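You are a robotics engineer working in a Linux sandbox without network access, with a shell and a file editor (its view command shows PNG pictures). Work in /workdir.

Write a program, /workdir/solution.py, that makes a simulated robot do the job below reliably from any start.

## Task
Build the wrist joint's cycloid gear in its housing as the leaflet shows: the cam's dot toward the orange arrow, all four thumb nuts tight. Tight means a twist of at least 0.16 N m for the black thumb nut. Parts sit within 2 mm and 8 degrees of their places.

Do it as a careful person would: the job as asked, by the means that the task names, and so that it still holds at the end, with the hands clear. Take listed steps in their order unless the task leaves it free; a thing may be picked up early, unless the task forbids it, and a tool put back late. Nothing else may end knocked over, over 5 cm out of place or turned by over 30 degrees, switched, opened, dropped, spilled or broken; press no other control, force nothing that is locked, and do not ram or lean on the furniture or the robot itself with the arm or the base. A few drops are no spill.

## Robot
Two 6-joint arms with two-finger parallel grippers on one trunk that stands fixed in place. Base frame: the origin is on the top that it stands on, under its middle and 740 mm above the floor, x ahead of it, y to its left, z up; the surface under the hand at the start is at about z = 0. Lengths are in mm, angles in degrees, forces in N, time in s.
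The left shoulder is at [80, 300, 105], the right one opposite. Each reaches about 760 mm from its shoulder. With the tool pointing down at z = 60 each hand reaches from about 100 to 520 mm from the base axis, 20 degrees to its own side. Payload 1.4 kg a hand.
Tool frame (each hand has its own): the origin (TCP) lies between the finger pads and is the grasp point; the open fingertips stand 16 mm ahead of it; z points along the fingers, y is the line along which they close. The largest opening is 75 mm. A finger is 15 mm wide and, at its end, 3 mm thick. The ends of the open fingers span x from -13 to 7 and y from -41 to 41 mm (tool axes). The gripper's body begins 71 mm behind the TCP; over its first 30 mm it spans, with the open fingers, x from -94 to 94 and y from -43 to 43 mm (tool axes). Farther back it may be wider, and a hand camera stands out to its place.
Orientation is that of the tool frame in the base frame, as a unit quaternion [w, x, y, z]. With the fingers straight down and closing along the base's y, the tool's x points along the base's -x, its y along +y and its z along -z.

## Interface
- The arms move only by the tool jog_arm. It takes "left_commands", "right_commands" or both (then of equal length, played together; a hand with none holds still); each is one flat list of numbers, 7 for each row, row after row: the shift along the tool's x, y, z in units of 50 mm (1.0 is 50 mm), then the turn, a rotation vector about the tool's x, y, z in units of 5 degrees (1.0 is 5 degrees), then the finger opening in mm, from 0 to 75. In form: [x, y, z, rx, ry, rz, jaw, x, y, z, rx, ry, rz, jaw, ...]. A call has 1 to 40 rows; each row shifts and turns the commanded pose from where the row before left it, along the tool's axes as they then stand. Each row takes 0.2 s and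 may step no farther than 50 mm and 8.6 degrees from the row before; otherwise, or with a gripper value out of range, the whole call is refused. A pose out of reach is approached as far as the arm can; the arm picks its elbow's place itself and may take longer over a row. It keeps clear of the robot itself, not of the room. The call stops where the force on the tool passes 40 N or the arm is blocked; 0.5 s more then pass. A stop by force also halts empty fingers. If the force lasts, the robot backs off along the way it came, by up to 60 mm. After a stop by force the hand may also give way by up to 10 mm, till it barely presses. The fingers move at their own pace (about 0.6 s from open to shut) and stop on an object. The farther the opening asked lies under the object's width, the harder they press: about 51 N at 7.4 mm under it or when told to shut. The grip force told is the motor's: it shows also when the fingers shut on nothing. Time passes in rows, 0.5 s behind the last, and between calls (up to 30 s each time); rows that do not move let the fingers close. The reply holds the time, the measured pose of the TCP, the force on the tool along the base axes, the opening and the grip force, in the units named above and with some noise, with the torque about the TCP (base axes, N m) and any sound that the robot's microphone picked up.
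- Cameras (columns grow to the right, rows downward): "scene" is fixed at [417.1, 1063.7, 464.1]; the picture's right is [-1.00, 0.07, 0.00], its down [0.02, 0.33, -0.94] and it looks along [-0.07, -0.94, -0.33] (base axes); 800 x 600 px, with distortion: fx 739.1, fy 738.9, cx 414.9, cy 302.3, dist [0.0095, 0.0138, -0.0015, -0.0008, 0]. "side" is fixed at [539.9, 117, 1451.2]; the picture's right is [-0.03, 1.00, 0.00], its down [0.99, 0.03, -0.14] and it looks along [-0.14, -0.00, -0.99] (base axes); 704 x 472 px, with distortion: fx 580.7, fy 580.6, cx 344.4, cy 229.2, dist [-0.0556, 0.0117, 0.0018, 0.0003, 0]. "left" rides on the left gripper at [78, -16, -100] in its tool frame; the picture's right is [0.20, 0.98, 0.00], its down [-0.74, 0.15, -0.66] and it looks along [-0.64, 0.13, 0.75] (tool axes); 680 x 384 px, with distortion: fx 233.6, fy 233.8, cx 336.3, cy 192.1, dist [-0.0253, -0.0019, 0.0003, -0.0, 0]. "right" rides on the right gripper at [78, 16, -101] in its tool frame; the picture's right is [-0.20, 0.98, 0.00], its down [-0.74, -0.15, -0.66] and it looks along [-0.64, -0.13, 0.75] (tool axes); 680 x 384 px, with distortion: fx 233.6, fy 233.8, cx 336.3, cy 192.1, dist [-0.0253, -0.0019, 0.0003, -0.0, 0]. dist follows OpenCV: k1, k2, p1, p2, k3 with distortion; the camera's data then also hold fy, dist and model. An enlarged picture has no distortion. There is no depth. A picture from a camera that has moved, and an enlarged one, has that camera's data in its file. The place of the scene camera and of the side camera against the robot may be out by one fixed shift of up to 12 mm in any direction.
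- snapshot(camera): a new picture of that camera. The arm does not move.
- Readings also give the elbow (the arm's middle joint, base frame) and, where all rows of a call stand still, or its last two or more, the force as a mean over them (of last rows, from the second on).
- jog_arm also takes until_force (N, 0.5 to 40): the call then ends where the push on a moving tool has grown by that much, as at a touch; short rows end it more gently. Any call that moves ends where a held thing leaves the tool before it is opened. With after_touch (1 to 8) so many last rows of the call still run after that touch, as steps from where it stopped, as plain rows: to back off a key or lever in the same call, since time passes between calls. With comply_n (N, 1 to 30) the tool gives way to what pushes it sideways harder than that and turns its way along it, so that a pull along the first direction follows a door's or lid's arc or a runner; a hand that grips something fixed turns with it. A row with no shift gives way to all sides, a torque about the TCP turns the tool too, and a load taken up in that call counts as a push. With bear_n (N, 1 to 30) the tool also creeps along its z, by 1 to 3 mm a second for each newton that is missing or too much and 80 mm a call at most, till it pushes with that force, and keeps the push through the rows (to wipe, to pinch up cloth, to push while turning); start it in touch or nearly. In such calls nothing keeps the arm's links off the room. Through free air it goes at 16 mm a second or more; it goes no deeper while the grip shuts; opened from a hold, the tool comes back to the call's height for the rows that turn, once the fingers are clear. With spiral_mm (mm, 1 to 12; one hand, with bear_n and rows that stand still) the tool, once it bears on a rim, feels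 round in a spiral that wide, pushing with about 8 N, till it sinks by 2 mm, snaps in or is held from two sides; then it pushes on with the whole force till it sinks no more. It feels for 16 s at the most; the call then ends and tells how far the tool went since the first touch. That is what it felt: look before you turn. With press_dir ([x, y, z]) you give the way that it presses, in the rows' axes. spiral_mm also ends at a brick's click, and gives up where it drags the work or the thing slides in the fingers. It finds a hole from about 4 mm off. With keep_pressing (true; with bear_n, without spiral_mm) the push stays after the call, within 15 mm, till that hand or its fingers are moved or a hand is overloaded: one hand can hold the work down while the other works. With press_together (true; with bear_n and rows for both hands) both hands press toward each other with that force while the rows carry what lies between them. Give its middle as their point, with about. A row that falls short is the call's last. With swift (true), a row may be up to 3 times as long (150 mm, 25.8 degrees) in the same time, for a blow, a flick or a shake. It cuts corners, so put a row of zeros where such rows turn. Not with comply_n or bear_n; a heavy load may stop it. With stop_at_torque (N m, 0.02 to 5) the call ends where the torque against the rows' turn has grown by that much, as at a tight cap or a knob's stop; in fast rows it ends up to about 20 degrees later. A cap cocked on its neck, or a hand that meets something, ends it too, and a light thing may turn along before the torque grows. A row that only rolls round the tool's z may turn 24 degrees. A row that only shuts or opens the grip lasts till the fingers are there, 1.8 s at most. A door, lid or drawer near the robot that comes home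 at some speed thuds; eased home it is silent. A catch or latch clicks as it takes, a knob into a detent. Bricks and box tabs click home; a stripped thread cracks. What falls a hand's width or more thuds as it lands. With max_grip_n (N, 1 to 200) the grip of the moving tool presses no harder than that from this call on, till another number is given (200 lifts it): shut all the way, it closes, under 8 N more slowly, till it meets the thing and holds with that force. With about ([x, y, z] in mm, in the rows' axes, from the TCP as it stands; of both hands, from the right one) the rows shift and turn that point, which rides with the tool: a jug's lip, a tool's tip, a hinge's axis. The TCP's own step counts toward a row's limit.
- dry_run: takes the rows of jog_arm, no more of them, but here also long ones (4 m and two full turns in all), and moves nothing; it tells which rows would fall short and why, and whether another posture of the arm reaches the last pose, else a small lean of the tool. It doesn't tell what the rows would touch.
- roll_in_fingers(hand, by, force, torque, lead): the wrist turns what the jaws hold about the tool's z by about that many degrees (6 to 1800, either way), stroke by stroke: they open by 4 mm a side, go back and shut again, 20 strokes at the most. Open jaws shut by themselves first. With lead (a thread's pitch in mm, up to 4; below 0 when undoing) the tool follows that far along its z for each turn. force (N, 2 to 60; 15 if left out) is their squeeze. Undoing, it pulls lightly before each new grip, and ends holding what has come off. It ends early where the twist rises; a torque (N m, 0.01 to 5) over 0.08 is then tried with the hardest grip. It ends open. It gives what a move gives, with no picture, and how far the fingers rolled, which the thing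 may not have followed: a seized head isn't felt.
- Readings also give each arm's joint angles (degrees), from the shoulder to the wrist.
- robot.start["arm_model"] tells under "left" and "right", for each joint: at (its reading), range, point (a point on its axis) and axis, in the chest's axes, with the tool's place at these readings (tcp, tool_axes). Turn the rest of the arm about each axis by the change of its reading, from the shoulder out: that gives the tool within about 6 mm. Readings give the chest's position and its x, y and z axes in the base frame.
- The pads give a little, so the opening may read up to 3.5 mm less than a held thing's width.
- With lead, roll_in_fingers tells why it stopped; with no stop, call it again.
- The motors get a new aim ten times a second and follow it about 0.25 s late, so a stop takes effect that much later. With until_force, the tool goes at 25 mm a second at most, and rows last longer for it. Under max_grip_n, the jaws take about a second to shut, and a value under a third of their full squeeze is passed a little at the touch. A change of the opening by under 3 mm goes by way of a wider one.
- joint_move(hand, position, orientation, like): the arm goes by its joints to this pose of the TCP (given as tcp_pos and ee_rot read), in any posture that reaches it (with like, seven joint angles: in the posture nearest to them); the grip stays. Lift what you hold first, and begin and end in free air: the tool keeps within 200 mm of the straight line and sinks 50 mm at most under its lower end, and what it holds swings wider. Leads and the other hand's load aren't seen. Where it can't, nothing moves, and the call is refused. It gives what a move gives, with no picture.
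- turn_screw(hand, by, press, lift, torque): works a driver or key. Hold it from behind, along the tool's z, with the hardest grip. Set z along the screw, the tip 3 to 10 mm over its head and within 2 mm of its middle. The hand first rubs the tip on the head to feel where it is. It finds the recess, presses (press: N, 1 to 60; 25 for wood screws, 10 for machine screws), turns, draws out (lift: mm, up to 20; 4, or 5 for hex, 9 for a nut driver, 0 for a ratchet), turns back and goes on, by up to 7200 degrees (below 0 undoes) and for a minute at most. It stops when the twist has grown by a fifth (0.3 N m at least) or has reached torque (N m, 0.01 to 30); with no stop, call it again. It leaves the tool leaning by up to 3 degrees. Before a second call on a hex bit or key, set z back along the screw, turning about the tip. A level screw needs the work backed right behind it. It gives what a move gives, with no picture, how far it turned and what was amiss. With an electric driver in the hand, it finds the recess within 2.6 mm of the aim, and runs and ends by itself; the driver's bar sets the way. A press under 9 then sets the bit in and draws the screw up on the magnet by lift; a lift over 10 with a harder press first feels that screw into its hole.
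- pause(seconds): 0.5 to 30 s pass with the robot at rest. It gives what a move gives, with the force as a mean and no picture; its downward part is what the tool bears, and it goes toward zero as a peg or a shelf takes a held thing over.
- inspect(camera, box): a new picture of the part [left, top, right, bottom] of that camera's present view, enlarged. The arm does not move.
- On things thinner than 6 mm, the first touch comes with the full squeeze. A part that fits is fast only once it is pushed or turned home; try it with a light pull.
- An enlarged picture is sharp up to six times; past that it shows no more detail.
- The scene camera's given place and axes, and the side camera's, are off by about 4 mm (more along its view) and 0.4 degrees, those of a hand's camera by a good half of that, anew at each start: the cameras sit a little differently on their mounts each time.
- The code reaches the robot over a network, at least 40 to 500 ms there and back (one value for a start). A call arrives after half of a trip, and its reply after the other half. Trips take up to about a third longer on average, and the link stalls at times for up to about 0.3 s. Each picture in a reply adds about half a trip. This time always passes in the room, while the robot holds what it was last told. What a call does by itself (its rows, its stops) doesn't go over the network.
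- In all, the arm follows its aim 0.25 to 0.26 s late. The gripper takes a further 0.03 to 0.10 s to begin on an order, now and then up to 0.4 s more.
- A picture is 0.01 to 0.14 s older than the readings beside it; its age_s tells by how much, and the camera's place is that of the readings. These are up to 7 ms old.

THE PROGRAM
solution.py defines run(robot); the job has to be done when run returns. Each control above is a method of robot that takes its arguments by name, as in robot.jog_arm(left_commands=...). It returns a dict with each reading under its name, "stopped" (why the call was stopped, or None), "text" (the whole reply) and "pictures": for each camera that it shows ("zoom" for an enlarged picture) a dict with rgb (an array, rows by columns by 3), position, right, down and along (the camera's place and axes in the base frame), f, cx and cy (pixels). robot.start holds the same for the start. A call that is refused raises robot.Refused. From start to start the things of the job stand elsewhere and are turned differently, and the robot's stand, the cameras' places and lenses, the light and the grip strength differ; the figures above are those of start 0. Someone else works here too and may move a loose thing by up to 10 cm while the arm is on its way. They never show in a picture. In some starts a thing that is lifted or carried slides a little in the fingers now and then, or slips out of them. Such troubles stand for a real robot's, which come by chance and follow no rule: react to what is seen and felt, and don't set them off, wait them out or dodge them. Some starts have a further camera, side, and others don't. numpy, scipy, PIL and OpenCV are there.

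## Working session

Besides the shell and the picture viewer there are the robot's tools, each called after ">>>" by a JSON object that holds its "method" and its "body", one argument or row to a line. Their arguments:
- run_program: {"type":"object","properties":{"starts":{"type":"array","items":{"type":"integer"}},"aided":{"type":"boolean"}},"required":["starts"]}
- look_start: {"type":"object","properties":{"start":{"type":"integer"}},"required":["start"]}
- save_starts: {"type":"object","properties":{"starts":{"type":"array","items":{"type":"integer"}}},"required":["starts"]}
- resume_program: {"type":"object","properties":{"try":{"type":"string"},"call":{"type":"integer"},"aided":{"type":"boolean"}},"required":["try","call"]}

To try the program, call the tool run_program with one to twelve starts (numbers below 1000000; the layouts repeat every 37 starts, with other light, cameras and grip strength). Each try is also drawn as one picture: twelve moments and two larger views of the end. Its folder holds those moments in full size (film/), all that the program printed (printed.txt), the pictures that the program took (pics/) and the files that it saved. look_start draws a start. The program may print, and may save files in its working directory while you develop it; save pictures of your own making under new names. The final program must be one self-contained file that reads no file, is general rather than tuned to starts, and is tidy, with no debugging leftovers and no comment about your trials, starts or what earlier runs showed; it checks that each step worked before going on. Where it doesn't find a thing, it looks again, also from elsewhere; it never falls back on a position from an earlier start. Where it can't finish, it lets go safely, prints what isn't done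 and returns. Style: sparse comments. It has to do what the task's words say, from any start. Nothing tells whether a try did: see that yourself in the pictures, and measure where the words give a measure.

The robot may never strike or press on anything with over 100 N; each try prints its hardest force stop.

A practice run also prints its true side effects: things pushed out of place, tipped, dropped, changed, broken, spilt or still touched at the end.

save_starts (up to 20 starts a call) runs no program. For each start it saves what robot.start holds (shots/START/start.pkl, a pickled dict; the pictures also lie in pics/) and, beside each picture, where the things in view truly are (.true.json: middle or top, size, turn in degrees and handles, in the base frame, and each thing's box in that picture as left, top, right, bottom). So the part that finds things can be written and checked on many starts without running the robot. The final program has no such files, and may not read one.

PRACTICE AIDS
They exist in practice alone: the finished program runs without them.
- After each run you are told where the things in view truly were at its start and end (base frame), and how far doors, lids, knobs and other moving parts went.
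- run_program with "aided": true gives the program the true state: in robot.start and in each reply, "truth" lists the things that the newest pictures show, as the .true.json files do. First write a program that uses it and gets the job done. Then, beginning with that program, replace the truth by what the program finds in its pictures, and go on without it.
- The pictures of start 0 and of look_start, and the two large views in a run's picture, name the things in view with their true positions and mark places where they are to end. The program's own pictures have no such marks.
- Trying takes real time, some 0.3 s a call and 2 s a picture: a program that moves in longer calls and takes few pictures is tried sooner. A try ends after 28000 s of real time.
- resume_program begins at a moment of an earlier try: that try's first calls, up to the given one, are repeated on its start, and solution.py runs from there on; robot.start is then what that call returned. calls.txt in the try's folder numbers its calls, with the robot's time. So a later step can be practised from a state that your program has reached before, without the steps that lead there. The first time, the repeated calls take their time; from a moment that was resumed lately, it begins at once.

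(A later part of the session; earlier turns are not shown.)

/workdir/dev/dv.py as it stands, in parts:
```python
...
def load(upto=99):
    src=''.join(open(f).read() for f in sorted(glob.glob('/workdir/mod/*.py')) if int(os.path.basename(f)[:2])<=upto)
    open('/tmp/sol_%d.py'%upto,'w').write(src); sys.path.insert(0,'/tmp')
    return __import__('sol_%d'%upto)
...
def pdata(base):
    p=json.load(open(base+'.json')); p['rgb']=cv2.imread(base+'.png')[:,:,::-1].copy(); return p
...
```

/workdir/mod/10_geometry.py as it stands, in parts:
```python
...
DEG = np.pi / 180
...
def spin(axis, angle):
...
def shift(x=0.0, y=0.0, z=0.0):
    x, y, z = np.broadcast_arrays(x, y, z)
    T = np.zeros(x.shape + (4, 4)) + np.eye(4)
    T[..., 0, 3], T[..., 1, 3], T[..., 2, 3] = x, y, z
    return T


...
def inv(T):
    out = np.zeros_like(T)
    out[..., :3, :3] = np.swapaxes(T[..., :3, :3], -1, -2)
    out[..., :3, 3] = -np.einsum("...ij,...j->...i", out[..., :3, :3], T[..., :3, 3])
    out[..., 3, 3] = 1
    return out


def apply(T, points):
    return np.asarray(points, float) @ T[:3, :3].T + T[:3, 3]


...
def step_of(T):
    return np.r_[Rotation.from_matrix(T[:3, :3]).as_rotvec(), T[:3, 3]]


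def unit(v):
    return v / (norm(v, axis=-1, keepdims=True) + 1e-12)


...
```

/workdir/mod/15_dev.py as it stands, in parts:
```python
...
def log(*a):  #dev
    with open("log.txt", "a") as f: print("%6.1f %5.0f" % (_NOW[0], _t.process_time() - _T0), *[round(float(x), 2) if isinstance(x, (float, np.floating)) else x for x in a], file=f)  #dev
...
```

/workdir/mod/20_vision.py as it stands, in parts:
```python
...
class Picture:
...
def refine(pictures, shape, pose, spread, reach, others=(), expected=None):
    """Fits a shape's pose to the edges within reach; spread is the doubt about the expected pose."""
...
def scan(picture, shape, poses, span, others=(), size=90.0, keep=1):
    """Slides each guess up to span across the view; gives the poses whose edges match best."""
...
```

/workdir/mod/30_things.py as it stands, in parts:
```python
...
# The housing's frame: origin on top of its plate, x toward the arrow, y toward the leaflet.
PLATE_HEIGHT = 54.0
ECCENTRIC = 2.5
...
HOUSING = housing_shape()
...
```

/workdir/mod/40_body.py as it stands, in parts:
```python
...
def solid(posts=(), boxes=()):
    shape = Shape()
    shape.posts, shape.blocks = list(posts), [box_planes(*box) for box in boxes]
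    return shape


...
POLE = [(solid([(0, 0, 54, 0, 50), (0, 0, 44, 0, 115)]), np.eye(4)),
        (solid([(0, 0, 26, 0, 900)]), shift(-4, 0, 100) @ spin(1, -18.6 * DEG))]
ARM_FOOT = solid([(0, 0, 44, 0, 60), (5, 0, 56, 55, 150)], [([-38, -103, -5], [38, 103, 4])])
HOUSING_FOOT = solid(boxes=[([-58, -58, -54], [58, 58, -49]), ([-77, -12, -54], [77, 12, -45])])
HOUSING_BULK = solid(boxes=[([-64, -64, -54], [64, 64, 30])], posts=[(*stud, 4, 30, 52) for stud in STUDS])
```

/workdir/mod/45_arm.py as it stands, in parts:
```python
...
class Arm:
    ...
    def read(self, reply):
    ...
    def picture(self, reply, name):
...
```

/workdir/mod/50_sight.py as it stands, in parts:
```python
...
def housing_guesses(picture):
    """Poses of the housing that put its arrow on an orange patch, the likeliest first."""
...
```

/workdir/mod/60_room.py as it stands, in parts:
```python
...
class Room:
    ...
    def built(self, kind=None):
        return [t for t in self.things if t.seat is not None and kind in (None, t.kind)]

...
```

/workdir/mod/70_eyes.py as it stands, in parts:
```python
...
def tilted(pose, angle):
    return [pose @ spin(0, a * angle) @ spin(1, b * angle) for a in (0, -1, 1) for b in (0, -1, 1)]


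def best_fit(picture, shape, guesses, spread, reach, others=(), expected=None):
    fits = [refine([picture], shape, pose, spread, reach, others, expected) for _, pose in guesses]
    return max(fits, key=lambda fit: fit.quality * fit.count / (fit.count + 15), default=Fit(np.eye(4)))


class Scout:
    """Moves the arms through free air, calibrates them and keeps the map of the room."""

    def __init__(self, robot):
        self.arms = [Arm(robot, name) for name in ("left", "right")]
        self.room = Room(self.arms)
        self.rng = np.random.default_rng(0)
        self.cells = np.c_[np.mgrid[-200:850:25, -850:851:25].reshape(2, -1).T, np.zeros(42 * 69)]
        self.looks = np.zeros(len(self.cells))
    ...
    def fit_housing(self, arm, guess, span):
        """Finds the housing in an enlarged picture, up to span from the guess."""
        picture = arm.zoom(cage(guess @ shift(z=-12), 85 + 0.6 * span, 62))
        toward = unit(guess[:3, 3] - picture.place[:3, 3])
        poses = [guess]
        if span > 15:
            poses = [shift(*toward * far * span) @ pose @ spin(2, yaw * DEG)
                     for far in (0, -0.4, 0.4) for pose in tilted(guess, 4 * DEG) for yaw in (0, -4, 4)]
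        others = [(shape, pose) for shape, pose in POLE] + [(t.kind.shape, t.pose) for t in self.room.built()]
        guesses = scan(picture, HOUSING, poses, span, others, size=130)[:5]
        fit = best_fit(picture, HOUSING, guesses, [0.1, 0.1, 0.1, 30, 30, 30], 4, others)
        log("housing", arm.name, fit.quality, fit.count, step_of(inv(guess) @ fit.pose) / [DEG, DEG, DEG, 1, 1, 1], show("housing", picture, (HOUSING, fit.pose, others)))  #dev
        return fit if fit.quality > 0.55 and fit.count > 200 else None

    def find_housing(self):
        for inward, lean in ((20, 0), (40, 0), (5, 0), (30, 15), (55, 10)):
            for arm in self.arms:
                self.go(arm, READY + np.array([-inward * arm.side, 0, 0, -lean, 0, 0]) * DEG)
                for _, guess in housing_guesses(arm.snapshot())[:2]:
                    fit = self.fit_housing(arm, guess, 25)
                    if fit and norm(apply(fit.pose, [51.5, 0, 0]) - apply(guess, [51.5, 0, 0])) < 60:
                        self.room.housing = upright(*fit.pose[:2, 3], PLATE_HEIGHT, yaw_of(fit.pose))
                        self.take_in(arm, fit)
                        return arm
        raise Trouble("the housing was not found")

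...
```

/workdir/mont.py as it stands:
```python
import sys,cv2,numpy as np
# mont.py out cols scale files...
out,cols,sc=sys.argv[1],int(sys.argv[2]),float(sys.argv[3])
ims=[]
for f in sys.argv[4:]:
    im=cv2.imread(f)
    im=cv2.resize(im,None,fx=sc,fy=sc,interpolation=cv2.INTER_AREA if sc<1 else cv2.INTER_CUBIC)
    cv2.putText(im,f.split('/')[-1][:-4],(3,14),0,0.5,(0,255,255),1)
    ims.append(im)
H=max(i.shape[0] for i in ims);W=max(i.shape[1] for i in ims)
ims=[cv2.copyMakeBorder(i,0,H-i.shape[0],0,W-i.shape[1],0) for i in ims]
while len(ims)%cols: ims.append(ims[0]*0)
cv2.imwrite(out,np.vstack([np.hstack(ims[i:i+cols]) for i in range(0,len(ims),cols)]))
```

```bash
cd /workdir; awk '/PLAN/{n++} n>=1 && n<=2' runs/011_start1/log.txt | grep -v 'ident\|blob' | cut -c1-170; grep 'SITS\|gone' runs/011_start1/log.txt; echo; cat runs/011_start2/log.txt | cut -c1-150; echo; tail -22 runs/011_start0/log.txt | cut -c1-170
```

```text
 119.7    61 PLAN cam 0 0.7 False
 137.3    62 pick cam left q [-25.11  26.08  84.13  59.3    5.32  29.71] seen [ 3.57 -6.37 -2.31] lag [-0.11  0.09  0.02  0.11 -0.22 -0.  ]
 140.0    62     steer [  4.47  -8.15 -30.84] -> [ 1.15 -0.26  1.67] lag [-0.12  0.05  0.47 -0.13 -0.12  0.22]
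 141.2    62     steer [ -0.61  -0.54 -12.63] -> [-0.64  0.02 -0.51] lag [ 0.01 -0.23  0.77 -0.55  0.12  0.19]
 141.9    62     settle [ 0.82 -0.29 -2.46] -> [ 1.65 -0.55  0.55]
 142.7    62     settle [ 1.65 -0.55  0.55] -> [-0.17 -0.88  1.19]
 143.5    62     settle [-0.17 -0.88  1.19] -> [-0.95  0.89  0.62]
 143.5    62   at [-1.12  0.24  0.83] lag [ 0.1  -0.34  0.34 -0.03  0.35  0.21]
 145.0    62   width 19.7 [-0.58  0.44  1.25]
 146.4    62     steer [-1.89  1.99 23.04] -> [-1.7   0.87 -3.8 ] lag [-0.01 -0.41 -0.54  0.49  0.2  -0.03]
 146.4    62   hold cam 0.92 103 [-0.4   0.12  0.44] [ 0.53  0.27 -0.05] 64
 150.1    62 set cam 0 left q [-38.14  12.91  86.2   74.42  -7.94 -57.22] cost 0.25
 150.1    63   hold cam 0.96 102 [ 0.27 -0.04 -0.17] [-0.33 -0.15  0.05] 65
 150.1    63   look 0.85 631 [-0.71 -0.43 -0.11  1.71 -1.04 -0.11] 66
 150.1    63   miss [ 0.3   0.25  0.32 -0.66  1.26 59.35] lag [-0.11 -0.31  0.37 -0.07 -0.09 -0.09]
 152.1    63     steer [ -1.43  -0.74 -19.32] -> [-0.49  1.1  -1.48] lag [-0.14 -0.41  0.16 -0.13  0.04 -0.11]
 152.9    63     settle [ 0.57 -1.22 -1.52] -> [ 0.29 -0.14 -0.89]
 153.7    63     settle [ 0.29 -0.14 -0.89] -> [ 0.6  -0.02  0.4 ]
 154.4    63     settle [ 0.6  -0.02  0.4 ] -> [-0.28 -0.03  0.12]
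 154.4    63   hold cam 0.94 102 [ 0.02  0.02 -0.04] [-0.02 -0.03 -0.12] 67
 154.4    64   look 0.85 590 [-0.1  -0.12  0.08  0.16  0.87  0.18] 68
 154.4    64   miss [ 0.15  0.21  0.15 -0.01 -0.33 36.9 ] lag [-0.08 -0.58  0.41 -0.35  0.12 -0.01]
 156.2    64     settle [ 0.25 -0.07 -5.9 ] -> [ 1.01  0.25 -0.83]
 156.9    64     settle [ 1.01  0.25 -0.83] -> [ 0.22 -0.05 -0.63]
 157.7    64     settle [ 0.22 -0.05 -0.63] -> [ 0.12  0.23 -0.72]
 157.7    64   hold cam 0.95 102 [-0.   -0.01 -0.  ] [-0.04 -0.01 -0.05] 69
 157.7    64   look 0.87 586 [-0.02 -0.01  0.16 -0.5   0.71 -0.15] 70
 157.7    64   miss [ 0.06 -0.18 -0.6   0.72 -0.41 31.65] lag [-0.04 -0.25  0.11 -0.1  -0.02 -0.07]
 159.1    64     settle [ 0.39  0.71 -0.66] -> [ 0.79  0.18 -0.4 ]
 159.9    64     settle [ 0.79  0.18 -0.4 ] -> [ 0.2  -0.61 -0.3 ]
 160.6    64     settle [ 0.2  -0.61 -0.3 ] -> [ 0.2  -0.61 -0.3 ]
 160.6    65   hold cam 0.93 102 [-0.06  0.01  0.07] [ 0.01 -0.02  0.06] 71
 160.6    65   look 0.9 585 [-0.01  0.04  0.01 -0.33 -0.19  0.02] 72
 160.6    65   miss [ 0.04 -0.08 -0.09 -0.47  0.46 31.31] lag [-0.17  0.06 -0.1  -0.1  -0.08 -0.41]
 162.7    65     push 20.0 2 [ 0.21 -0.27  0.19  0.82  1.25 21.68] [ 1.  -1.1  0.6]
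 164.1    65     push 10.68 2 [-0.18  0.02  0.11  0.87 -0.44 11.76] [ 1.1 -0.4 -0.1]
 165.4    65     push 0.76 2 [-0.14 -0.23  0.32  0.54  0.22  2.02] [ 0.4 -1.3  0.4]
 166.6    65     push -4.5 2 [-0.14 -0.22  0.21  1.04 -0.23  0.6 ] [-0.4 -1.3  4.1]
 169.8    65     steer [ 0.56  0.86 28.65] -> [ 0.4  -0.4  -8.17] lag [-0.02 -0.28 -0.3   0.05 -0.08  0.08]
 171.4    65     steer [-0.4   0.4  37.74] -> [ 1.16 -0.26  1.17] lag [ 0.02 -0.1  -0.24  0.26  0.19  0.18]
 171.4    65   look 0.84 654 [-0.64 -0.43 -0.    0.94 -0.55 -0.28] 73
 171.4    65 SITS cam 0.94 112 [ 0.33  0.18 -0.03  0.24 -0.84  1.27] 74
 171.4    67 PLAN roller 0 0.5 False
 176.9    69 pick roller left q [-60.48  22.04  89.88  56.27   0.08   0.42] seen [ 1.78 -2.5  -0.5 ] lag [-0.01 -0.23  0.96 -0.45  0.11  0.14]
 180.6    69     steer [  1.53  -2.54 -31.14] -> [-1.35  2.43 -1.52] lag [-0.04  0.05  0.18 -0.22  0.02  0.06]
 181.8    69     steer [ 1.83 -3.26 -9.44] -> [ 0.76 -0.26  0.98] lag [-0.08  0.17  0.25 -0.2   0.06 -0.1 ]
 182.5    69     settle [-0.65  0.06 -3.98] -> [ 0.2  -0.17 -0.85]
 183.3    69     settle [ 0.2  -0.17 -0.85] -> [ 0.2   0.14 -0.45]
 183.3    69   at [-0.07 -0.25 -0.44] lag [ 0.03  0.55 -0.23  0.24  0.16 -0.17]
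 184.8    69   width 12.5 [ 0.31 -0.55 -0.03]
 186.2    69     steer [-0.33  1.66 21.94] -> [-0.57  0.27 -4.83] lag [ 0.02 -0.65  0.28 -0.3  -0.05 -0.  ]
 186.2    69   hold roller 0.83 71 [-0.65  0.18  0.53] [-0.74 -0.43  0.01] 78
 188.5    69 set roller 0 left q [-44.6   18.94  78.92  71.99  -0.36  -3.3 ] cost 0.04
 188.5    69   hold roller 0.9 70 [-0.71  0.16  0.65] [-0.58 -0.36  0.03] 79
 188.5    70   look 0.88 573 [-0.46 -0.33  0.08  0.88 -0.52 -0.26] 80
 188.5    70   miss [-0.18 -0.83 -0.16  0.44 -1.21 57.23] lag [ 0.07 -0.47  0.3  -0.1  -0.09  0.01]
 190.7    70     steer [ -0.78   0.83 -29.2 ] -> [ 0.36  1.71 -0.42] lag [ 0.07 -0.47  0.2  -0.22  0.39 -0.1 ]
 191.4    70     settle [-0.42 -1.9  -2.57] -> [-0.81  0.14 -0.24]
 192.2    70     settle [-0.81  0.14 -0.24] -> [ 0.73 -0.18 -1.16]
 193.0    70     settle [ 0.73 -0.18 -1.16] -> [ 0.86 -0.63 -1.07]
 193.0    70   hold roller 0.91 70 [-0.57  0.18  0.69] [-0.21 -0.22 -0.09] 81
 193.0    70   look 0.88 614 [-0.01  0.05  0.03  0.91  0.53  0.27] 82
 193.0    70   miss [-0.31 -0.    0.06 -0.44  0.86 25.44] lag [-0.09 -0.06  0.07 -0.2  -0.14 -0.01]
 194.5    70     steer [ 0.7  -0.79 -3.43] -> [ 0.13 -0.01 -0.09] lag [-0.08 -0.2   0.25 -0.36 -0.05  0.08]
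 195.3    70     settle [-0.11 -0.05 -2.91] -> [-1.72  0.49 -2.29]
 196.0    70     settle [-1.72  0.49 -2.29] -> [ 1.05 -1.21  2.48]
 196.8    70     settle [ 1.05 -1.21  2.48] -> [ 0.04  0.33 -0.3 ]
 196.8    71   hold roller 0.9 70 [-0.18  0.08  0.27] [ 0.11 -0.03 -0.12] 83
 196.8    71   look 0.87 595 [ 0.05 -0.04 -0.18  0.73 -0.61  0.26] 84
 196.8    71   miss [ 0.19 -0.15 -0.04  0.99 -0.55 18.92] lag [-0.05 -0.43  0.49 -0.44  0.06 -0.01]
 198.6    71     settle [-1.12  0.18  0.08] -> [ 0.12 -0.58  0.72]
 199.4    71     settle [ 0.12 -0.58  0.72] -> [ 0.05 -0.51  0.82]
 200.2    71     settle [ 0.05 -0.51  0.82] -> [-0.17  0.27 -0.57]
 200.2    72   hold roller 0.94 71 [ 0.08  0.01 -0.08] [ 0.1   0.01 -0.28] 85
 200.2    72   look 0.87 593 [-0.03 -0.02 -0.03  0.34 -0.1  -0.32] 86
 200.2    72   miss [ 0.09 -0.15 -0.19  0.22 -0.92 19.97] lag [-0.1  -0.54  0.5  -0.37 -0.06 -0.02]
 202.5    72     push 8.0 2 [-0.1  -0.2  -0.07  0.1   0.96 14.55] [ 1.1 -1.   5.1]
 203.7    72     push 3.55 2 [-0.56 -0.57 -0.1  -0.01  0.84 14.25] [ 0.8 -0.3  6. ]
 205.2    72     push 3.55 13 [-0.8  -0.67 -0.1  -0.06  0.77 14.15] [0.6 0.2 5.5]
 206.6    72     push 3.15 2 [-0.8  -0.66  0.    0.45  1.01 14.16] [-0.5 -0.9  6.8]
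 208.8    72     push 3.15 13 [-1.1  -0.86 -0.1   0.06  0.73 14.06] [-1.7  1.1  3.9]
 210.2    72     push 3.06 2 [-0.94 -0.85 -0.1   0.2   0.64 14.16] [0.  0.3 4.9]
 211.3    72     steer [ 0.54 -0.85  9.93] -> [ 0.06  0.64 -9.4 ] lag [-0.01  0.12 -0.01 -0.26  0.41 -0.16]
 211.3    72   hold roller 0.92 71 [-0.16  0.05  0.19] [-0.09 -0.06 -0.3 ] 87
 211.3    73   look 0.87 584 [-0.08 -0.05  0.15 -0.43  0.16 -0.41] 88
 211.3    73   miss [ 0.83  0.14 -0.51 -0.22 -0.39 14.63] lag [ 0.06  0.    0.13 -0.23  0.37 -0.19]
 213.7    73     push 8.0 2 [-0.22 -0.42  0.2   1.44 -1.34  7.64] [1.2 0.1 0.1]
 215.0    73     push -3.36 2 [-0.55 -0.44  0.3   2.21 -1.01 -1.29] [ 0.1 -1.4  3.3]
 215.8    73     push -4.5 2 [-0.55 -0.44  0.3   1.83 -1.19 -1.39] [ 1.2 -0.9  2.9]
 218.6    73     steer [-1.27  0.77 30.82] -> [-1.52  0.89 -6.44] lag [ 0.02  0.07 -0.7   0.45  0.35  0.11]
 220.1    73     steer [ 1.52 -0.89 36.02] -> [-1.    0.04  2.52] lag [-0.05  0.09 -0.16 -0.18 -0.07 -0.1 ]
 220.1    73   look 0.88 584 [-0.47 -0.36 -0.13  1.6  -1.37 -0.16] 89
 220.1    73 SITS roller 0.91 102 [-0.25 -0.62  0.   -0.14  0.28  0.36] 90
 171.4    65 SITS cam 0.94 112 [ 0.33  0.18 -0.03  0.24 -0.84  1.27] 74
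 220.1    73 SITS roller 0.91 102 [-0.25 -0.62  0.   -0.14  0.28  0.36] 90
 257.8    81 SITS roller 0.96 101 [-0.11 -1.53 -0.    0.3   0.06  0.07] 104
 289.7    86 SITS roller 0.98 101 [-0.31 -1.38  0.    0.32  0.08 -0.11] 114
 323.1    92 SITS roller 0.95 102 [-0.02 -0.2  -0.   -0.34 -0.24  0.55] 124
 363.3    99 SITS roller 0.95 102 [-0.06 -0.6  -0.   -0.11 -0.01  0.11] 138
 403.0   105 SITS roller 0.96 101 [ 0.66 -0.02 -0.   -0.02  0.18  0.2 ] 152
 442.4   112 SITS roller 0.98 102 [ 0.15 -0.6  -0.   -0.02 -0.23  0.23] 168
 483.7   121 SITS roller 0.92 102 [ 0.48 -0.08  0.   -0.22 -0.41  0.6 ] 184
 518.2   128 SITS disc 0.88 356 [ 0.04 -0.03 -0.05  0.3   0.44  0.14] 194
 607.8   141 SITS flange 0.83 299 [-0.    0.12 -0.08 -1.09  0.25  1.5 ] 226
 643.9   146 SITS bearing 0.93 134 [-0.91 -0.1  -0.   -0.44  0.57  2.05] 238

  10.1     2 housing left 0.32 739 [ 4.45 -3.51  0.22  2.59  1.43 -2.32] 1
  10.1     4 housing left 0.31 739 [ 4.5  -3.29  4.24  1.33  0.42 -0.75] 2
  19.3     6 housing right 0.31 748 [-4.6   0.04 -3.16 -1.88  9.59 -6.8 ] 3
  19.3     7 housing right 0.45 740 [ -4.34  -3.64   4.01 -11.32  13.03 -20.59] 4
  34.3    10 housing right 0.25 589 [ 1.07  4.    4.95  3.61  5.34 -0.86] 5
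  34.3    11 housing right 0.23 567 [ 0.87  4.02 -0.6  -9.48  1.15  1.25] 6
  48.7    17 housing right 0.31 689 [-2.6   3.89 -4.17 -8.97 12.91 -8.96] 7
  48.7    18 housing right 0.35 675 [ -3.86  -3.01   0.37  -4.19  13.01 -13.37] 8
  60.1    20 housing left 0.29 702 [ -4.47  -5.25  -3.47 -11.69  -9.14   1.54] 9
  60.1    22 housing left 0.25 680 [ 0.22 -4.24 -0.01 18.43 -1.76  1.8 ] 10
  68.8    33 housing right 0.22 721 [-3.55 -1.7   3.82  6.43 -0.37 21.94] 11
  68.8    36 housing right 0.24 742 [-3.54 -3.49  4.27 -3.61 -3.91  0.8 ] 12
  93.9    44 housing right 0.23 724 [ -0.68   0.56  -0.17 -10.33  -0.06   4.68] 13
  93.9    46 housing right 0.23 721 [-3.69 -0.67  3.35 12.61 -2.84 -6.37] 14
  93.9    46 TROUBLE the housing was not found

 262.1    77     steer [ 0.08 -0.05 36.56] -> [-0.41  0.02  2.12] lag [ 0.13  0.13 -0.42  0.1   0.1  -0.05]
 262.1    77   look 0.78 673 [ 0.03 -0.26 -0.01  0.54 -0.95 -0.9 ] 76
 262.1    77 SITS cam 0.92 115 [-0.61  0.38 -0.16  0.41  0.37  2.28] 77
 262.1    79 PLAN roller 0 0.48 False
 268.7    80   ident cam 0.2 119 [390.9  -35.58  -0.59] -62.61 78
 268.7    80   ident thumb nut 0.26 73 [412.49 -28.12  -0.17] -0.0 79
 268.7    80 blob black [397.83 -27.92   9.  ] 0.54 None
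 268.7    81   ident roller 0.91 101 [435.26  48.04  -2.27] -0.0 80
 268.7    81 pick roller left q [-31.28  40.93  61.13  68.92   0.19 -20.7 ] seen [ 1.55 -1.29 -2.27] lag [-0.04  0.42 -0.27  0.18 -0.06  0.12]
 273.3    81     steer [  3.91  -1.8  -32.13] -> [-0.4   0.62  0.54] lag [-0.04  0.45 -0.19 -0.05  0.02 -0.06]
 274.7    81     steer [  1.34  -0.78 -11.5 ] -> [ 0.35 -0.66  0.58] lag [ 0.03  0.6  -0.32  0.21  0.05 -0.18]
 275.8    81     settle [-0.13  0.63 -3.58] -> [ 0.65 -0.08  0.89]
 276.8    81     settle [ 0.65 -0.08  0.89] -> [ 0.56 -0.08  0.59]
 277.8    81     settle [ 0.56 -0.08  0.59] -> [ 0.56 -0.08  0.59]
 277.8    81   at [ 0.65 -0.    0.48] lag [-0.02  0.76 -1.17  0.75 -0.27 -0.25]
 279.0    81   width 13.2 [0.65 0.19 0.32]
 280.6    81     steer [-1.35  0.05 22.34] -> [-0.52  1.56 -5.78] lag [-0.05  0.33 -1.71  1.09  0.09 -0.14]
 280.6    81   hold roller 0.55 74 [-2.49 -0.26 -5.63] [ 3.11 17.34  0.06] 81
 280.6    82   ident cam 0.32 120 [383.28 -40.51  -0.59] -48.59 82
 280.6    82   ident thumb nut 0.18 76 [404.61 -34.56  -1.34] -0.0 83
 280.6    82 blob black [389.59 -33.69   9.  ] 0.57 None
 280.6    82 TROUBLE there is no place for the roller
```

```bash
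cd /workdir && python3 mont.py v/a.png 3 0.7 runs/011_start1/ov_085* runs/011_start1/ov_067* runs/011_start0/ov_081* runs/011_start0/ov_080* runs/011_start2/ov_001* runs/011_start2/ov_003* runs/011_start2/ov_004* runs/011_start2/ov_007* runs/011_start2/ov_009*; grep -n 'cover' runs/011_start1/log.txt | grep ident | head -8; ls runs/011_start2/pics | head -30
```

```text
35:  79.9    35   ident cover 0.02 223 [ 382.11 -564.57   -0.03] 11.29 26
37:  79.9    37   ident cover 0.75 288 [ 355.97 -144.07   -0.25] 82.63 27
696: 648.0   149   ident cover 0.66 284 [ 359.4  -144.23    2.16] 82.87 239
700: 657.6   153   ident cover 0.67 259 [ 361.37 -144.58   -2.75] 83.08 242
703: 664.6   156   ident cover 0.61 272 [ 361.1  -144.29   -0.95] 83.04 243
706: 669.1   158   ident cover 0.1 119 [-195.22 -131.72    0.52] 90.73 244
710: 682.9   161   ident cover 0.0 73 [-184.34 -123.36    0.  ] 89.1 245
717: 694.9   166   ident cover 0.45 143 [ 369.47 -146.91   -0.67] 83.33 248
000_left.json
000_left.png
000_right.json
000_right.png
000_scene.json
000_scene.png
000_side.json
000_side.png
006_left.json
006_left.png
007_zoom.json
007_zoom.png
008_zoom.json
008_zoom.png
013_right.json
013_right.png
014_zoom.json
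014_zoom.png
015_zoom.json
015_zoom.png
019_left.json
019_left.png
023_right.json
023_right.png
024_zoom.json
024_zoom.png
025_zoom.json
025_zoom.png
030_left.json
030_left.png
```

View /workdir/v/a.png

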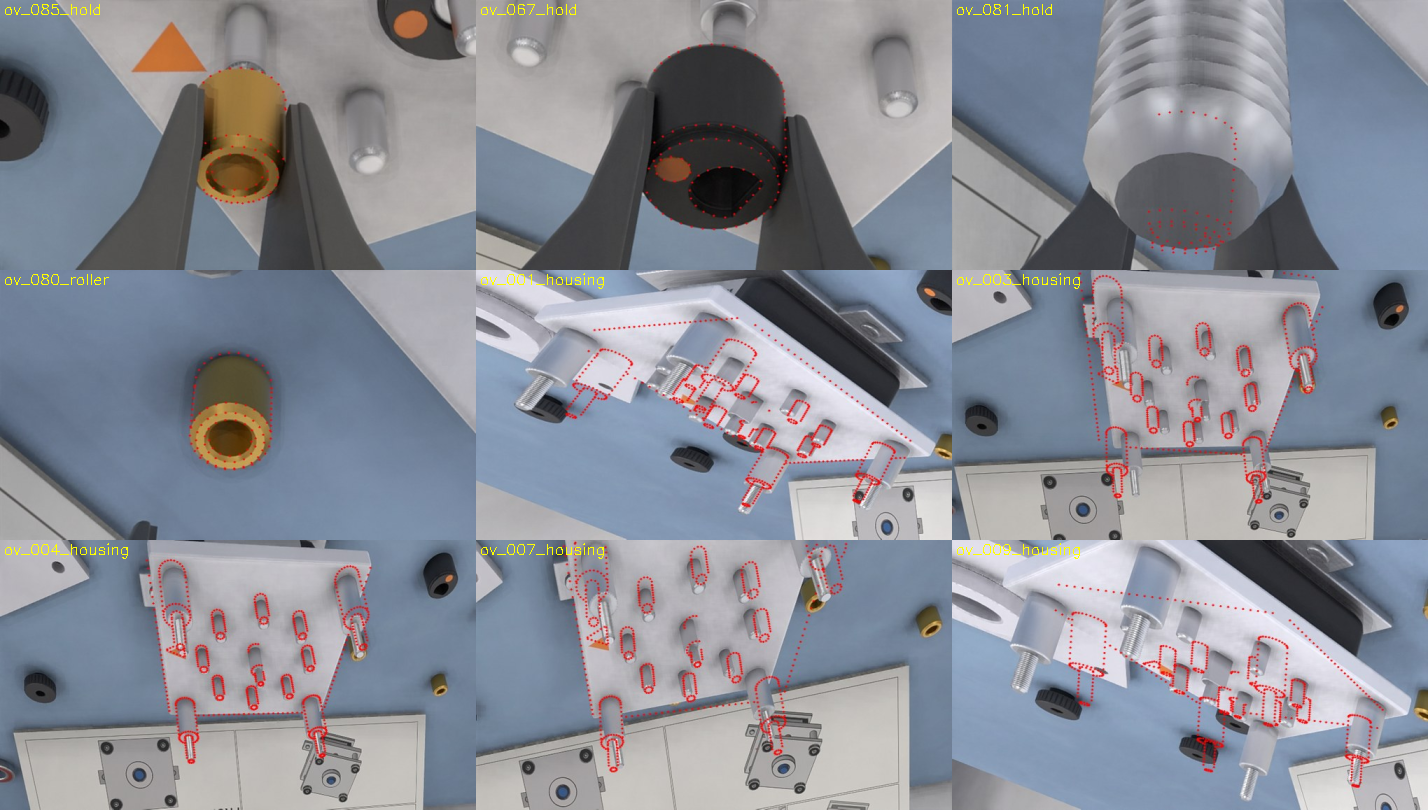

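```bash
cd /workdir && sed -i 's/PLATE_HEIGHT = 54.0/PLATE_HEIGHT = 56.0/' mod/30_things.py && python3 - <<'E'
s=open('/workdir/mod/40_body.py').read()
s=s.replace('''solid(boxes=[([-58, -58, -54], [58, 58, -49]), ([-77, -12, -54], [77, 12, -45])])''','''solid(boxes=[([-58, -58, -56], [58, 58, -49]), ([-77, -12, -56], [77, 12, -45])])''').replace('[-64, -64, -54]','[-64, -64, -56]')
open('/workdir/mod/40_body.py','w').write(s)
s=open('/workdir/mod/70_eyes.py').read()
s=s.replace('''class Scout:''','''def climb(picture, shape, guesses, span, others):
    """Improves guesses by trying ever smaller turns of them and steps along the line of sight."""
    for step in (1.0, 1.0, 0.6, 0.35):
        better = []
        for _, pose in guesses:
            toward = unit(pose[:3, 3] - picture.place[:3, 3])
            poses = [pose] + [shift(*toward * way * 9 * step) @ pose for way in (-1, 1)]
            poses += [pose @ spin(axis, way * 3 * DEG * step) for axis in range(3) for way in (-1, 1)]
            better.append(scan(picture, shape, poses, span * step, others, size=110 / step ** 0.6)[:1])
        guesses = sum(better, [])
    return guesses


class Scout:''')
open('/workdir/mod/70_eyes.py','w').write(s)
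E
cat > dev/hf.py <<'E'
from dv import *
S=load(70); from sol_70 import *
def fit(picture,guess,span):
    toward = unit(guess[:3, 3] - picture.place[:3, 3])
    poses = [shift(*toward * far * span) @ pose @ spin(2, yaw * DEG) for far in (0, -0.4, 0.4,-.8,.8) for pose in tilted(guess, 5 * DEG) for yaw in (0, -5, 5)]
    g=scan(picture,HOUSING,poses,span,[],size=90)[:5]
    g=climb(picture,HOUSING,g,8,[])
    f=best_fit(picture,HOUSING,g,[.1,.1,.1,30,30,30],3,[])
    f2=refine([picture],HOUSING,f.pose,[.1,.1,.1,30,30,30],3,[])
    return f,f2
d='/workdir/runs/011_start2/pics/'
fs=sorted(glob.glob(d+'*.json'))[4:]; ims=[]
for f in fs:
    if 'zoom' not in f:
        w=Picture(pdata(f[:-5])); gs=housing_guesses(w); k=0; continue
    p=Picture(pdata(f[:-5])); t=time.time(); a,b=fit(p,gs[k][1],35); print(f[-13:],round(gs[k][0],2),round(a.quality,2),round(b.quality,2),b.count,b.pose[:3,3],step_of(inv(gs[k][1])@b.pose)/[DEG,DEG,DEG,1,1,1],round(time.time()-t,1)); k+=1
E
cd dev && python3 hf.py
```

```text
007_zoom.json 0.25 0.38 0.41 730 [ 351.26 -258.64   72.14] [  5.45  -2.89   2.36 -48.04 -29.75  15.24] 3.1
008_zoom.json 0.24 0.37 0.37 749 [ 354.41 -263.59   70.08] [  4.93  -3.73  -2.4  -44.98 -10.92  22.97] 3.1
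014_zoom.json 0.24 0.89 0.89 758 [ 307.14 -230.47   26.45] [ -5.64  -3.41  -0.7   -8.27  26.4  -25.4 ] 4.4
015_zoom.json 0.24 0.89 0.88 759 [ 307.14 -230.44   26.43] [ -5.52  -3.6    3.29 -10.16  23.66 -24.09] 3.9
024_zoom.json 0.2 0.24 0.24 704 [ 508.5  -166.21   70.8 ] [ -0.45   5.93  -4.66 -28.03  30.7   12.99] 3.4
025_zoom.json 0.2 0.26 0.25 718 [ 576.62 -106.87   50.31] [ 7.68  5.62  5.1  -6.76 13.53  3.04] 3.4
034_zoom.json 0.25 0.87 0.87 712 [ 301.86 -221.53   25.69] [ -6.3   -1.64  -4.83  -8.27  28.8  -27.92] 3.3
036_zoom.json 0.24 0.87 0.87 712 [ 301.79 -221.56   25.74] [ -6.25  -1.88  -0.85  -7.9   27.11 -25.85] 5.2
041_zoom.json 0.23 0.33 0.33 702 [ 384.3  -332.79   56.48] [-6.86 -3.7  -2.28 -7.11 -7.03  4.53] 3.0
042_zoom.json 0.23 0.26 0.26 656 [ 390.57 -416.96   44.69] [ 0.1  -8.79  0.65 14.7  -1.36 -4.39] 2.9
047_zoom.json 0.2 0.26 0.25 728 [ 560.54 -122.12   61.25] [ -5.38  -4.39   4.06  -2.04 -17.34  -4.05] 3.3
049_zoom.json 0.2 0.22 0.22 778 [ 584.14 -157.09   30.85] [ -4.19   6.65   8.14 -45.37 -20.4  -23.12] 3.4
058_zoom.json 0.19 0.23 0.21 726 [ 635.03 -173.8    45.43] [ -2.9   -1.79  -0.4   26.72  -5.38 -11.05] 4.0
060_zoom.json 0.19 0.23 0.22 732 [ 635.75 -172.72   44.81] [-1.89 -1.57  5.17 28.87 -6.07 -9.61] 3.1
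```

```bash
cd /workdir && python3 - <<'E'
s=open('/workdir/mod/70_eyes.py').read()
old=s[s.index('        poses = [guess]\n        if span > 15'):s.index('        log("housing"')]
new='''        others = POLE + [(t.kind.shape, t.pose) for t in self.room.built()]
        poses = [guess]
        if span > 20:
            poses = [shift(*toward * far) @ pose @ spin(2, yaw * DEG)
                     for far in (0, -14, 14, -28, 28) for pose in tilted(guess, 5 * DEG) for yaw in (0, -5, 5)]
        guesses = climb(picture, HOUSING, scan(picture, HOUSING, poses, span, others)[:4], 8, others)
        fit = best_fit(picture, HOUSING, guesses, [0.1, 0.1, 0.1, 30, 30, 30], 3, others)
'''
s=s.replace(old,new).replace('self.fit_housing(arm, guess, 25)','self.fit_housing(arm, guess, 35)').replace('apply(guess, [51.5, 0, 0])) < 60','apply(guess, [51.5, 0, 0])) < 75')
open('/workdir/mod/70_eyes.py','w').write(s)
E
cat dev/dims.py; python3 mont.py v/a.png 2 1.0 runs/011_start1/ov_239* runs/011_start1/ov_027* runs/011_start1/ov_226* runs/011_start1/ov_238*
```

```text
from dv import *
S=load(20); from sol_20 import *
from scipy.spatial import cKDTree
from scipy.optimize import least_squares
def roller(r=7,h=16,c=1,rb=3.8,cb=1.1,rt=6):
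    s=Shape(); s.post(r,0,h-c); s.circle(r,0); s.circle(r,h-c); s.circle(rt,h); s.circle(rb+cb,h); s.circle(rb,h-cb,side=-1); return s
def cam(r=10.5,h=18,hs=15.5,rt=9.6,e=2.2,rh=5.2,fl=3.6,xd=6.2,rd=2.3):
    s=Shape(); s.post(r,0,hs); s.post(rt,hs,h,outline=False); s.circle(r,0); s.circle(rt,h); s.circle(r,hs,side=1); s.circle(rd,h,(xd,0))
    a=np.arccos(-fl/rh); s.circle(rh,h,(-e,0),span=a); y=rh*np.sin(a); s.line((-e-fl,-y,h),(-e-fl,y,h),1.5); return s
def cyc(R,rr,e,n=112):
    t=(np.arange(n)+.5)*2*np.pi/n; P=polar(R,t)-polar(e,8*t); T=unit(polar(R,t+np.pi/2)-polar(8*e,8*t+np.pi/2)); return P-rr*np.c_[T[:,1],-T[:,0]],T
def disc(R=36.3,rr=7.3,e=2.4,t=10,rh=10.8,Rp=18.5,rp=2.5,h=24,cp=.9,ph=0):
    s=Shape(); P,T=cyc(R,rr,e); z=0*P[:,0]; s.curve(np.c_[P,z+t],np.c_[T,z]); s.curve(np.c_[P,z],np.c_[T,z],np.c_[T[:,1],-T[:,0],z])
    s.post(R-rr-e,0,t,outline=False); s.circle(rh,t)
    for c in ring_of(7,R-rr+e-8,np.pi/7): s.post(8,0,t,c,outline=False)
    for c in ring_of(7,Rp,PH+ph*DEG): s.post(rp,t,h-cp,c); s.circle(rp,t,c); s.circle(rp-cp,h,c)
    return s
def flange(r=28,t=7,Rh=18.5,rh=5,rc=11,hc=10,rs=8.75,h=40,c=1.2):
    s=Shape(); s.post(r,0,t); s.circle(r,0); s.circle(r,t); s.post(rc,t,hc,outline=False); s.circle(rc,hc); s.circle(rc,t); s.post(rs,hc,h-c); s.circle(rs,hc); s.circle(rs-c,h)
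    for p in ring_of(7,Rh): s.circle(rh,t,p)
    return s
def bearing(r=18,h=10,r1=15.7,r2=11.9,rb=9.7,c=1):
    s=Shape(); s.post(r,0,h-c); s.circle(r,0); s.circle(r,h-c,side=-1); s.circle(r1,h); s.circle(r2,h); s.circle(rb,h-c,side=1); return s
def cover(W=63,t=7,rb=22.5,h=22,rh=10.5,Wp=50.5,rs=3.6,hb=7.01):
    s=Shape(); s.plate(W,0,t); s.post(rb,t,h); s.circle(rb,hb); s.circle(rb,h); s.circle(rh,h)
    for p in ring_of(4,Wp*2**.5,np.pi/4): s.circle(rs,t,p)
    return s
def nut(r=11.3,h=15,hc=5.5,rc=6.5,rh=3,c=.3):
    s=Shape(); s.post(r,hc,h); s.post(rc,0,hc); s.circle(rc,0); s.circle(r,hc,side=1); s.circle(r-c,h); s.circle(rh,h); return s
PH=np.pi/7
K={'roller':(roller,0,['0/045','0/049','1/042','1/046','7/036','7/039','2/044'],[(2,1),(3,0)]),'cam':(cam,1,['0/038','0/042','1/036','2/037','2/040'],[(1,0)]),'disc':(disc,7,['1/050','1/053','7/042','7/046'],[(3,0)]),'flange':(flange,7,['7/050','7/054'],[(4,0),(7,0)]),
'bearing':(bearing,0,['1/057','1/060'],[(5,0),(6,0)]),'cover':(cover,4,['2/055'],[(6,0)]),'nut':(nut,0,['7/057','7/061','1/063','2/063'],[(4,0),(5,0),(7,0)])}
ims=[]
for name in sys.argv[1:] or K:
    fn,sym,hands,scenes=K[name]; keys=fn.__code__.co_varnames[:fn.__code__.co_argcount]; g=np.array(fn.__defaults__,float); V=[]
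    for st,f in [(0,'runs/006_start0/pics/%03d_zoom'%k) for k,_ in scenes]+[(int(h[0]),f'runs/005_start{h[0]}/pics/{h[2:]}_zoom') for h in hands]:
        pic=Picture(pdata('/workdir/'+f)); sc='006' in f
        c=[np.array(t['centre']) for t in truth(st) if name in t['name']]; P=min(c,key=lambda p:norm(pic.project(p)-[pic.width/2,pic.height/2]))
        yaws=np.arange(0,360/sym,6) if sym else [0]
        # pull the guess into the picture
        a,b=pic.rays([pic.project(P),[pic.width/2,pic.height/2]]); d=norm(P-pic.place[:3,3]); P0=P+(0 if sc else (b-a)*d); ax=unit(P0-pic.place[:3,3])
        C=scan(pic,fn(*g),[upright(*(P0+ax*k-[0,0,P[2]]),y*DEG) for y in yaws for k in ([0] if sc else (-30,-24,-18,-12,-6,0,6,12,18,24,30))],30,size=140 if name in('cover','disc','flange') else 50)
        sp=[.007,.007,1,4,4,4] if sc else [.06,.06,1,15,15,15]
        F=max((refine([pic],fn(*g),T,sp,2) for _,T in C[:4]),key=lambda f:f.quality)
        V.append([pic,F.pose,sc,C[0][1]])
    g0=g.copy()
    for reach in (1.6,1.2,.9,.7,.5,.4):
        M=[]
        for pic,T,sc,_ in V:
            p,uv,n=outline(pic,fn(*g),T); px=norm(T[:3,3]-pic.place[:3,3])/pic.f; gap,s=nearest_edges(pic,uv,n,max(2,reach/px)); k=s>1
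            M.append((uv[k],(uv+gap[:,None]*n)[k],n[k],px,np.clip(s[k]/4,0,1)))
        def f(x):
            sh=fn(*(g+x[:len(g)])); r=[(g+x[:len(g)]-g0)*.03]
            for i,((pic,T,sc,T0),(u0,u,n,px,w)) in enumerate(zip(V,M)):
                d=x[len(g)+6*i:][:6]*[.03,.03,.03,1,1,1]; Tn=T@motion(d); _,uv,nn=outline(pic,sh,Tn); j=cKDTree(np.c_[uv,abs(nn)*5]).query(np.c_[u0,abs(n)*5])[1]
                r.append(((u-uv[j])*nn[j]).sum(1)*px*w); e=step_of(inv(T0)@Tn); r.append(e*([30,30,0,.1,.1,.1] if sc else [2,2,0,.005,.005,.005]))
            return np.concatenate(r)
        x=np.zeros(len(g)+6*len(V))
        for it in range(2):
            e=f(x); J=np.array([(f(x+d*1e-4)-e)/1e-4 for d in np.eye(len(x))]).T; J[abs(J)>50]=0; w=1/(1+(e/(reach/3))**2); x-=np.linalg.solve(J.T@(J*w[:,None])+.01*np.eye(len(x)),J.T@(w*e))
        g=g+x[:len(g)]
        for i,v in enumerate(V): v[1]=v[1]@motion(x[len(g)+6*i:][:6]*[.03,.03,.03,1,1,1])
    print(name,dict(zip(keys,np.round(g,2).tolist())),[round(refine([v[0]],fn(*g),v[1],[.05]*3+[5]*3,.7).quality,2) for v in V])
    ims+=[draw(S,v[0],[(fn(*g),v[1])],2,1.6 if name in('cam','nut','flange') else 1,440) for v in V[:1]+V[-2:]]
sheet(ims,3)
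```

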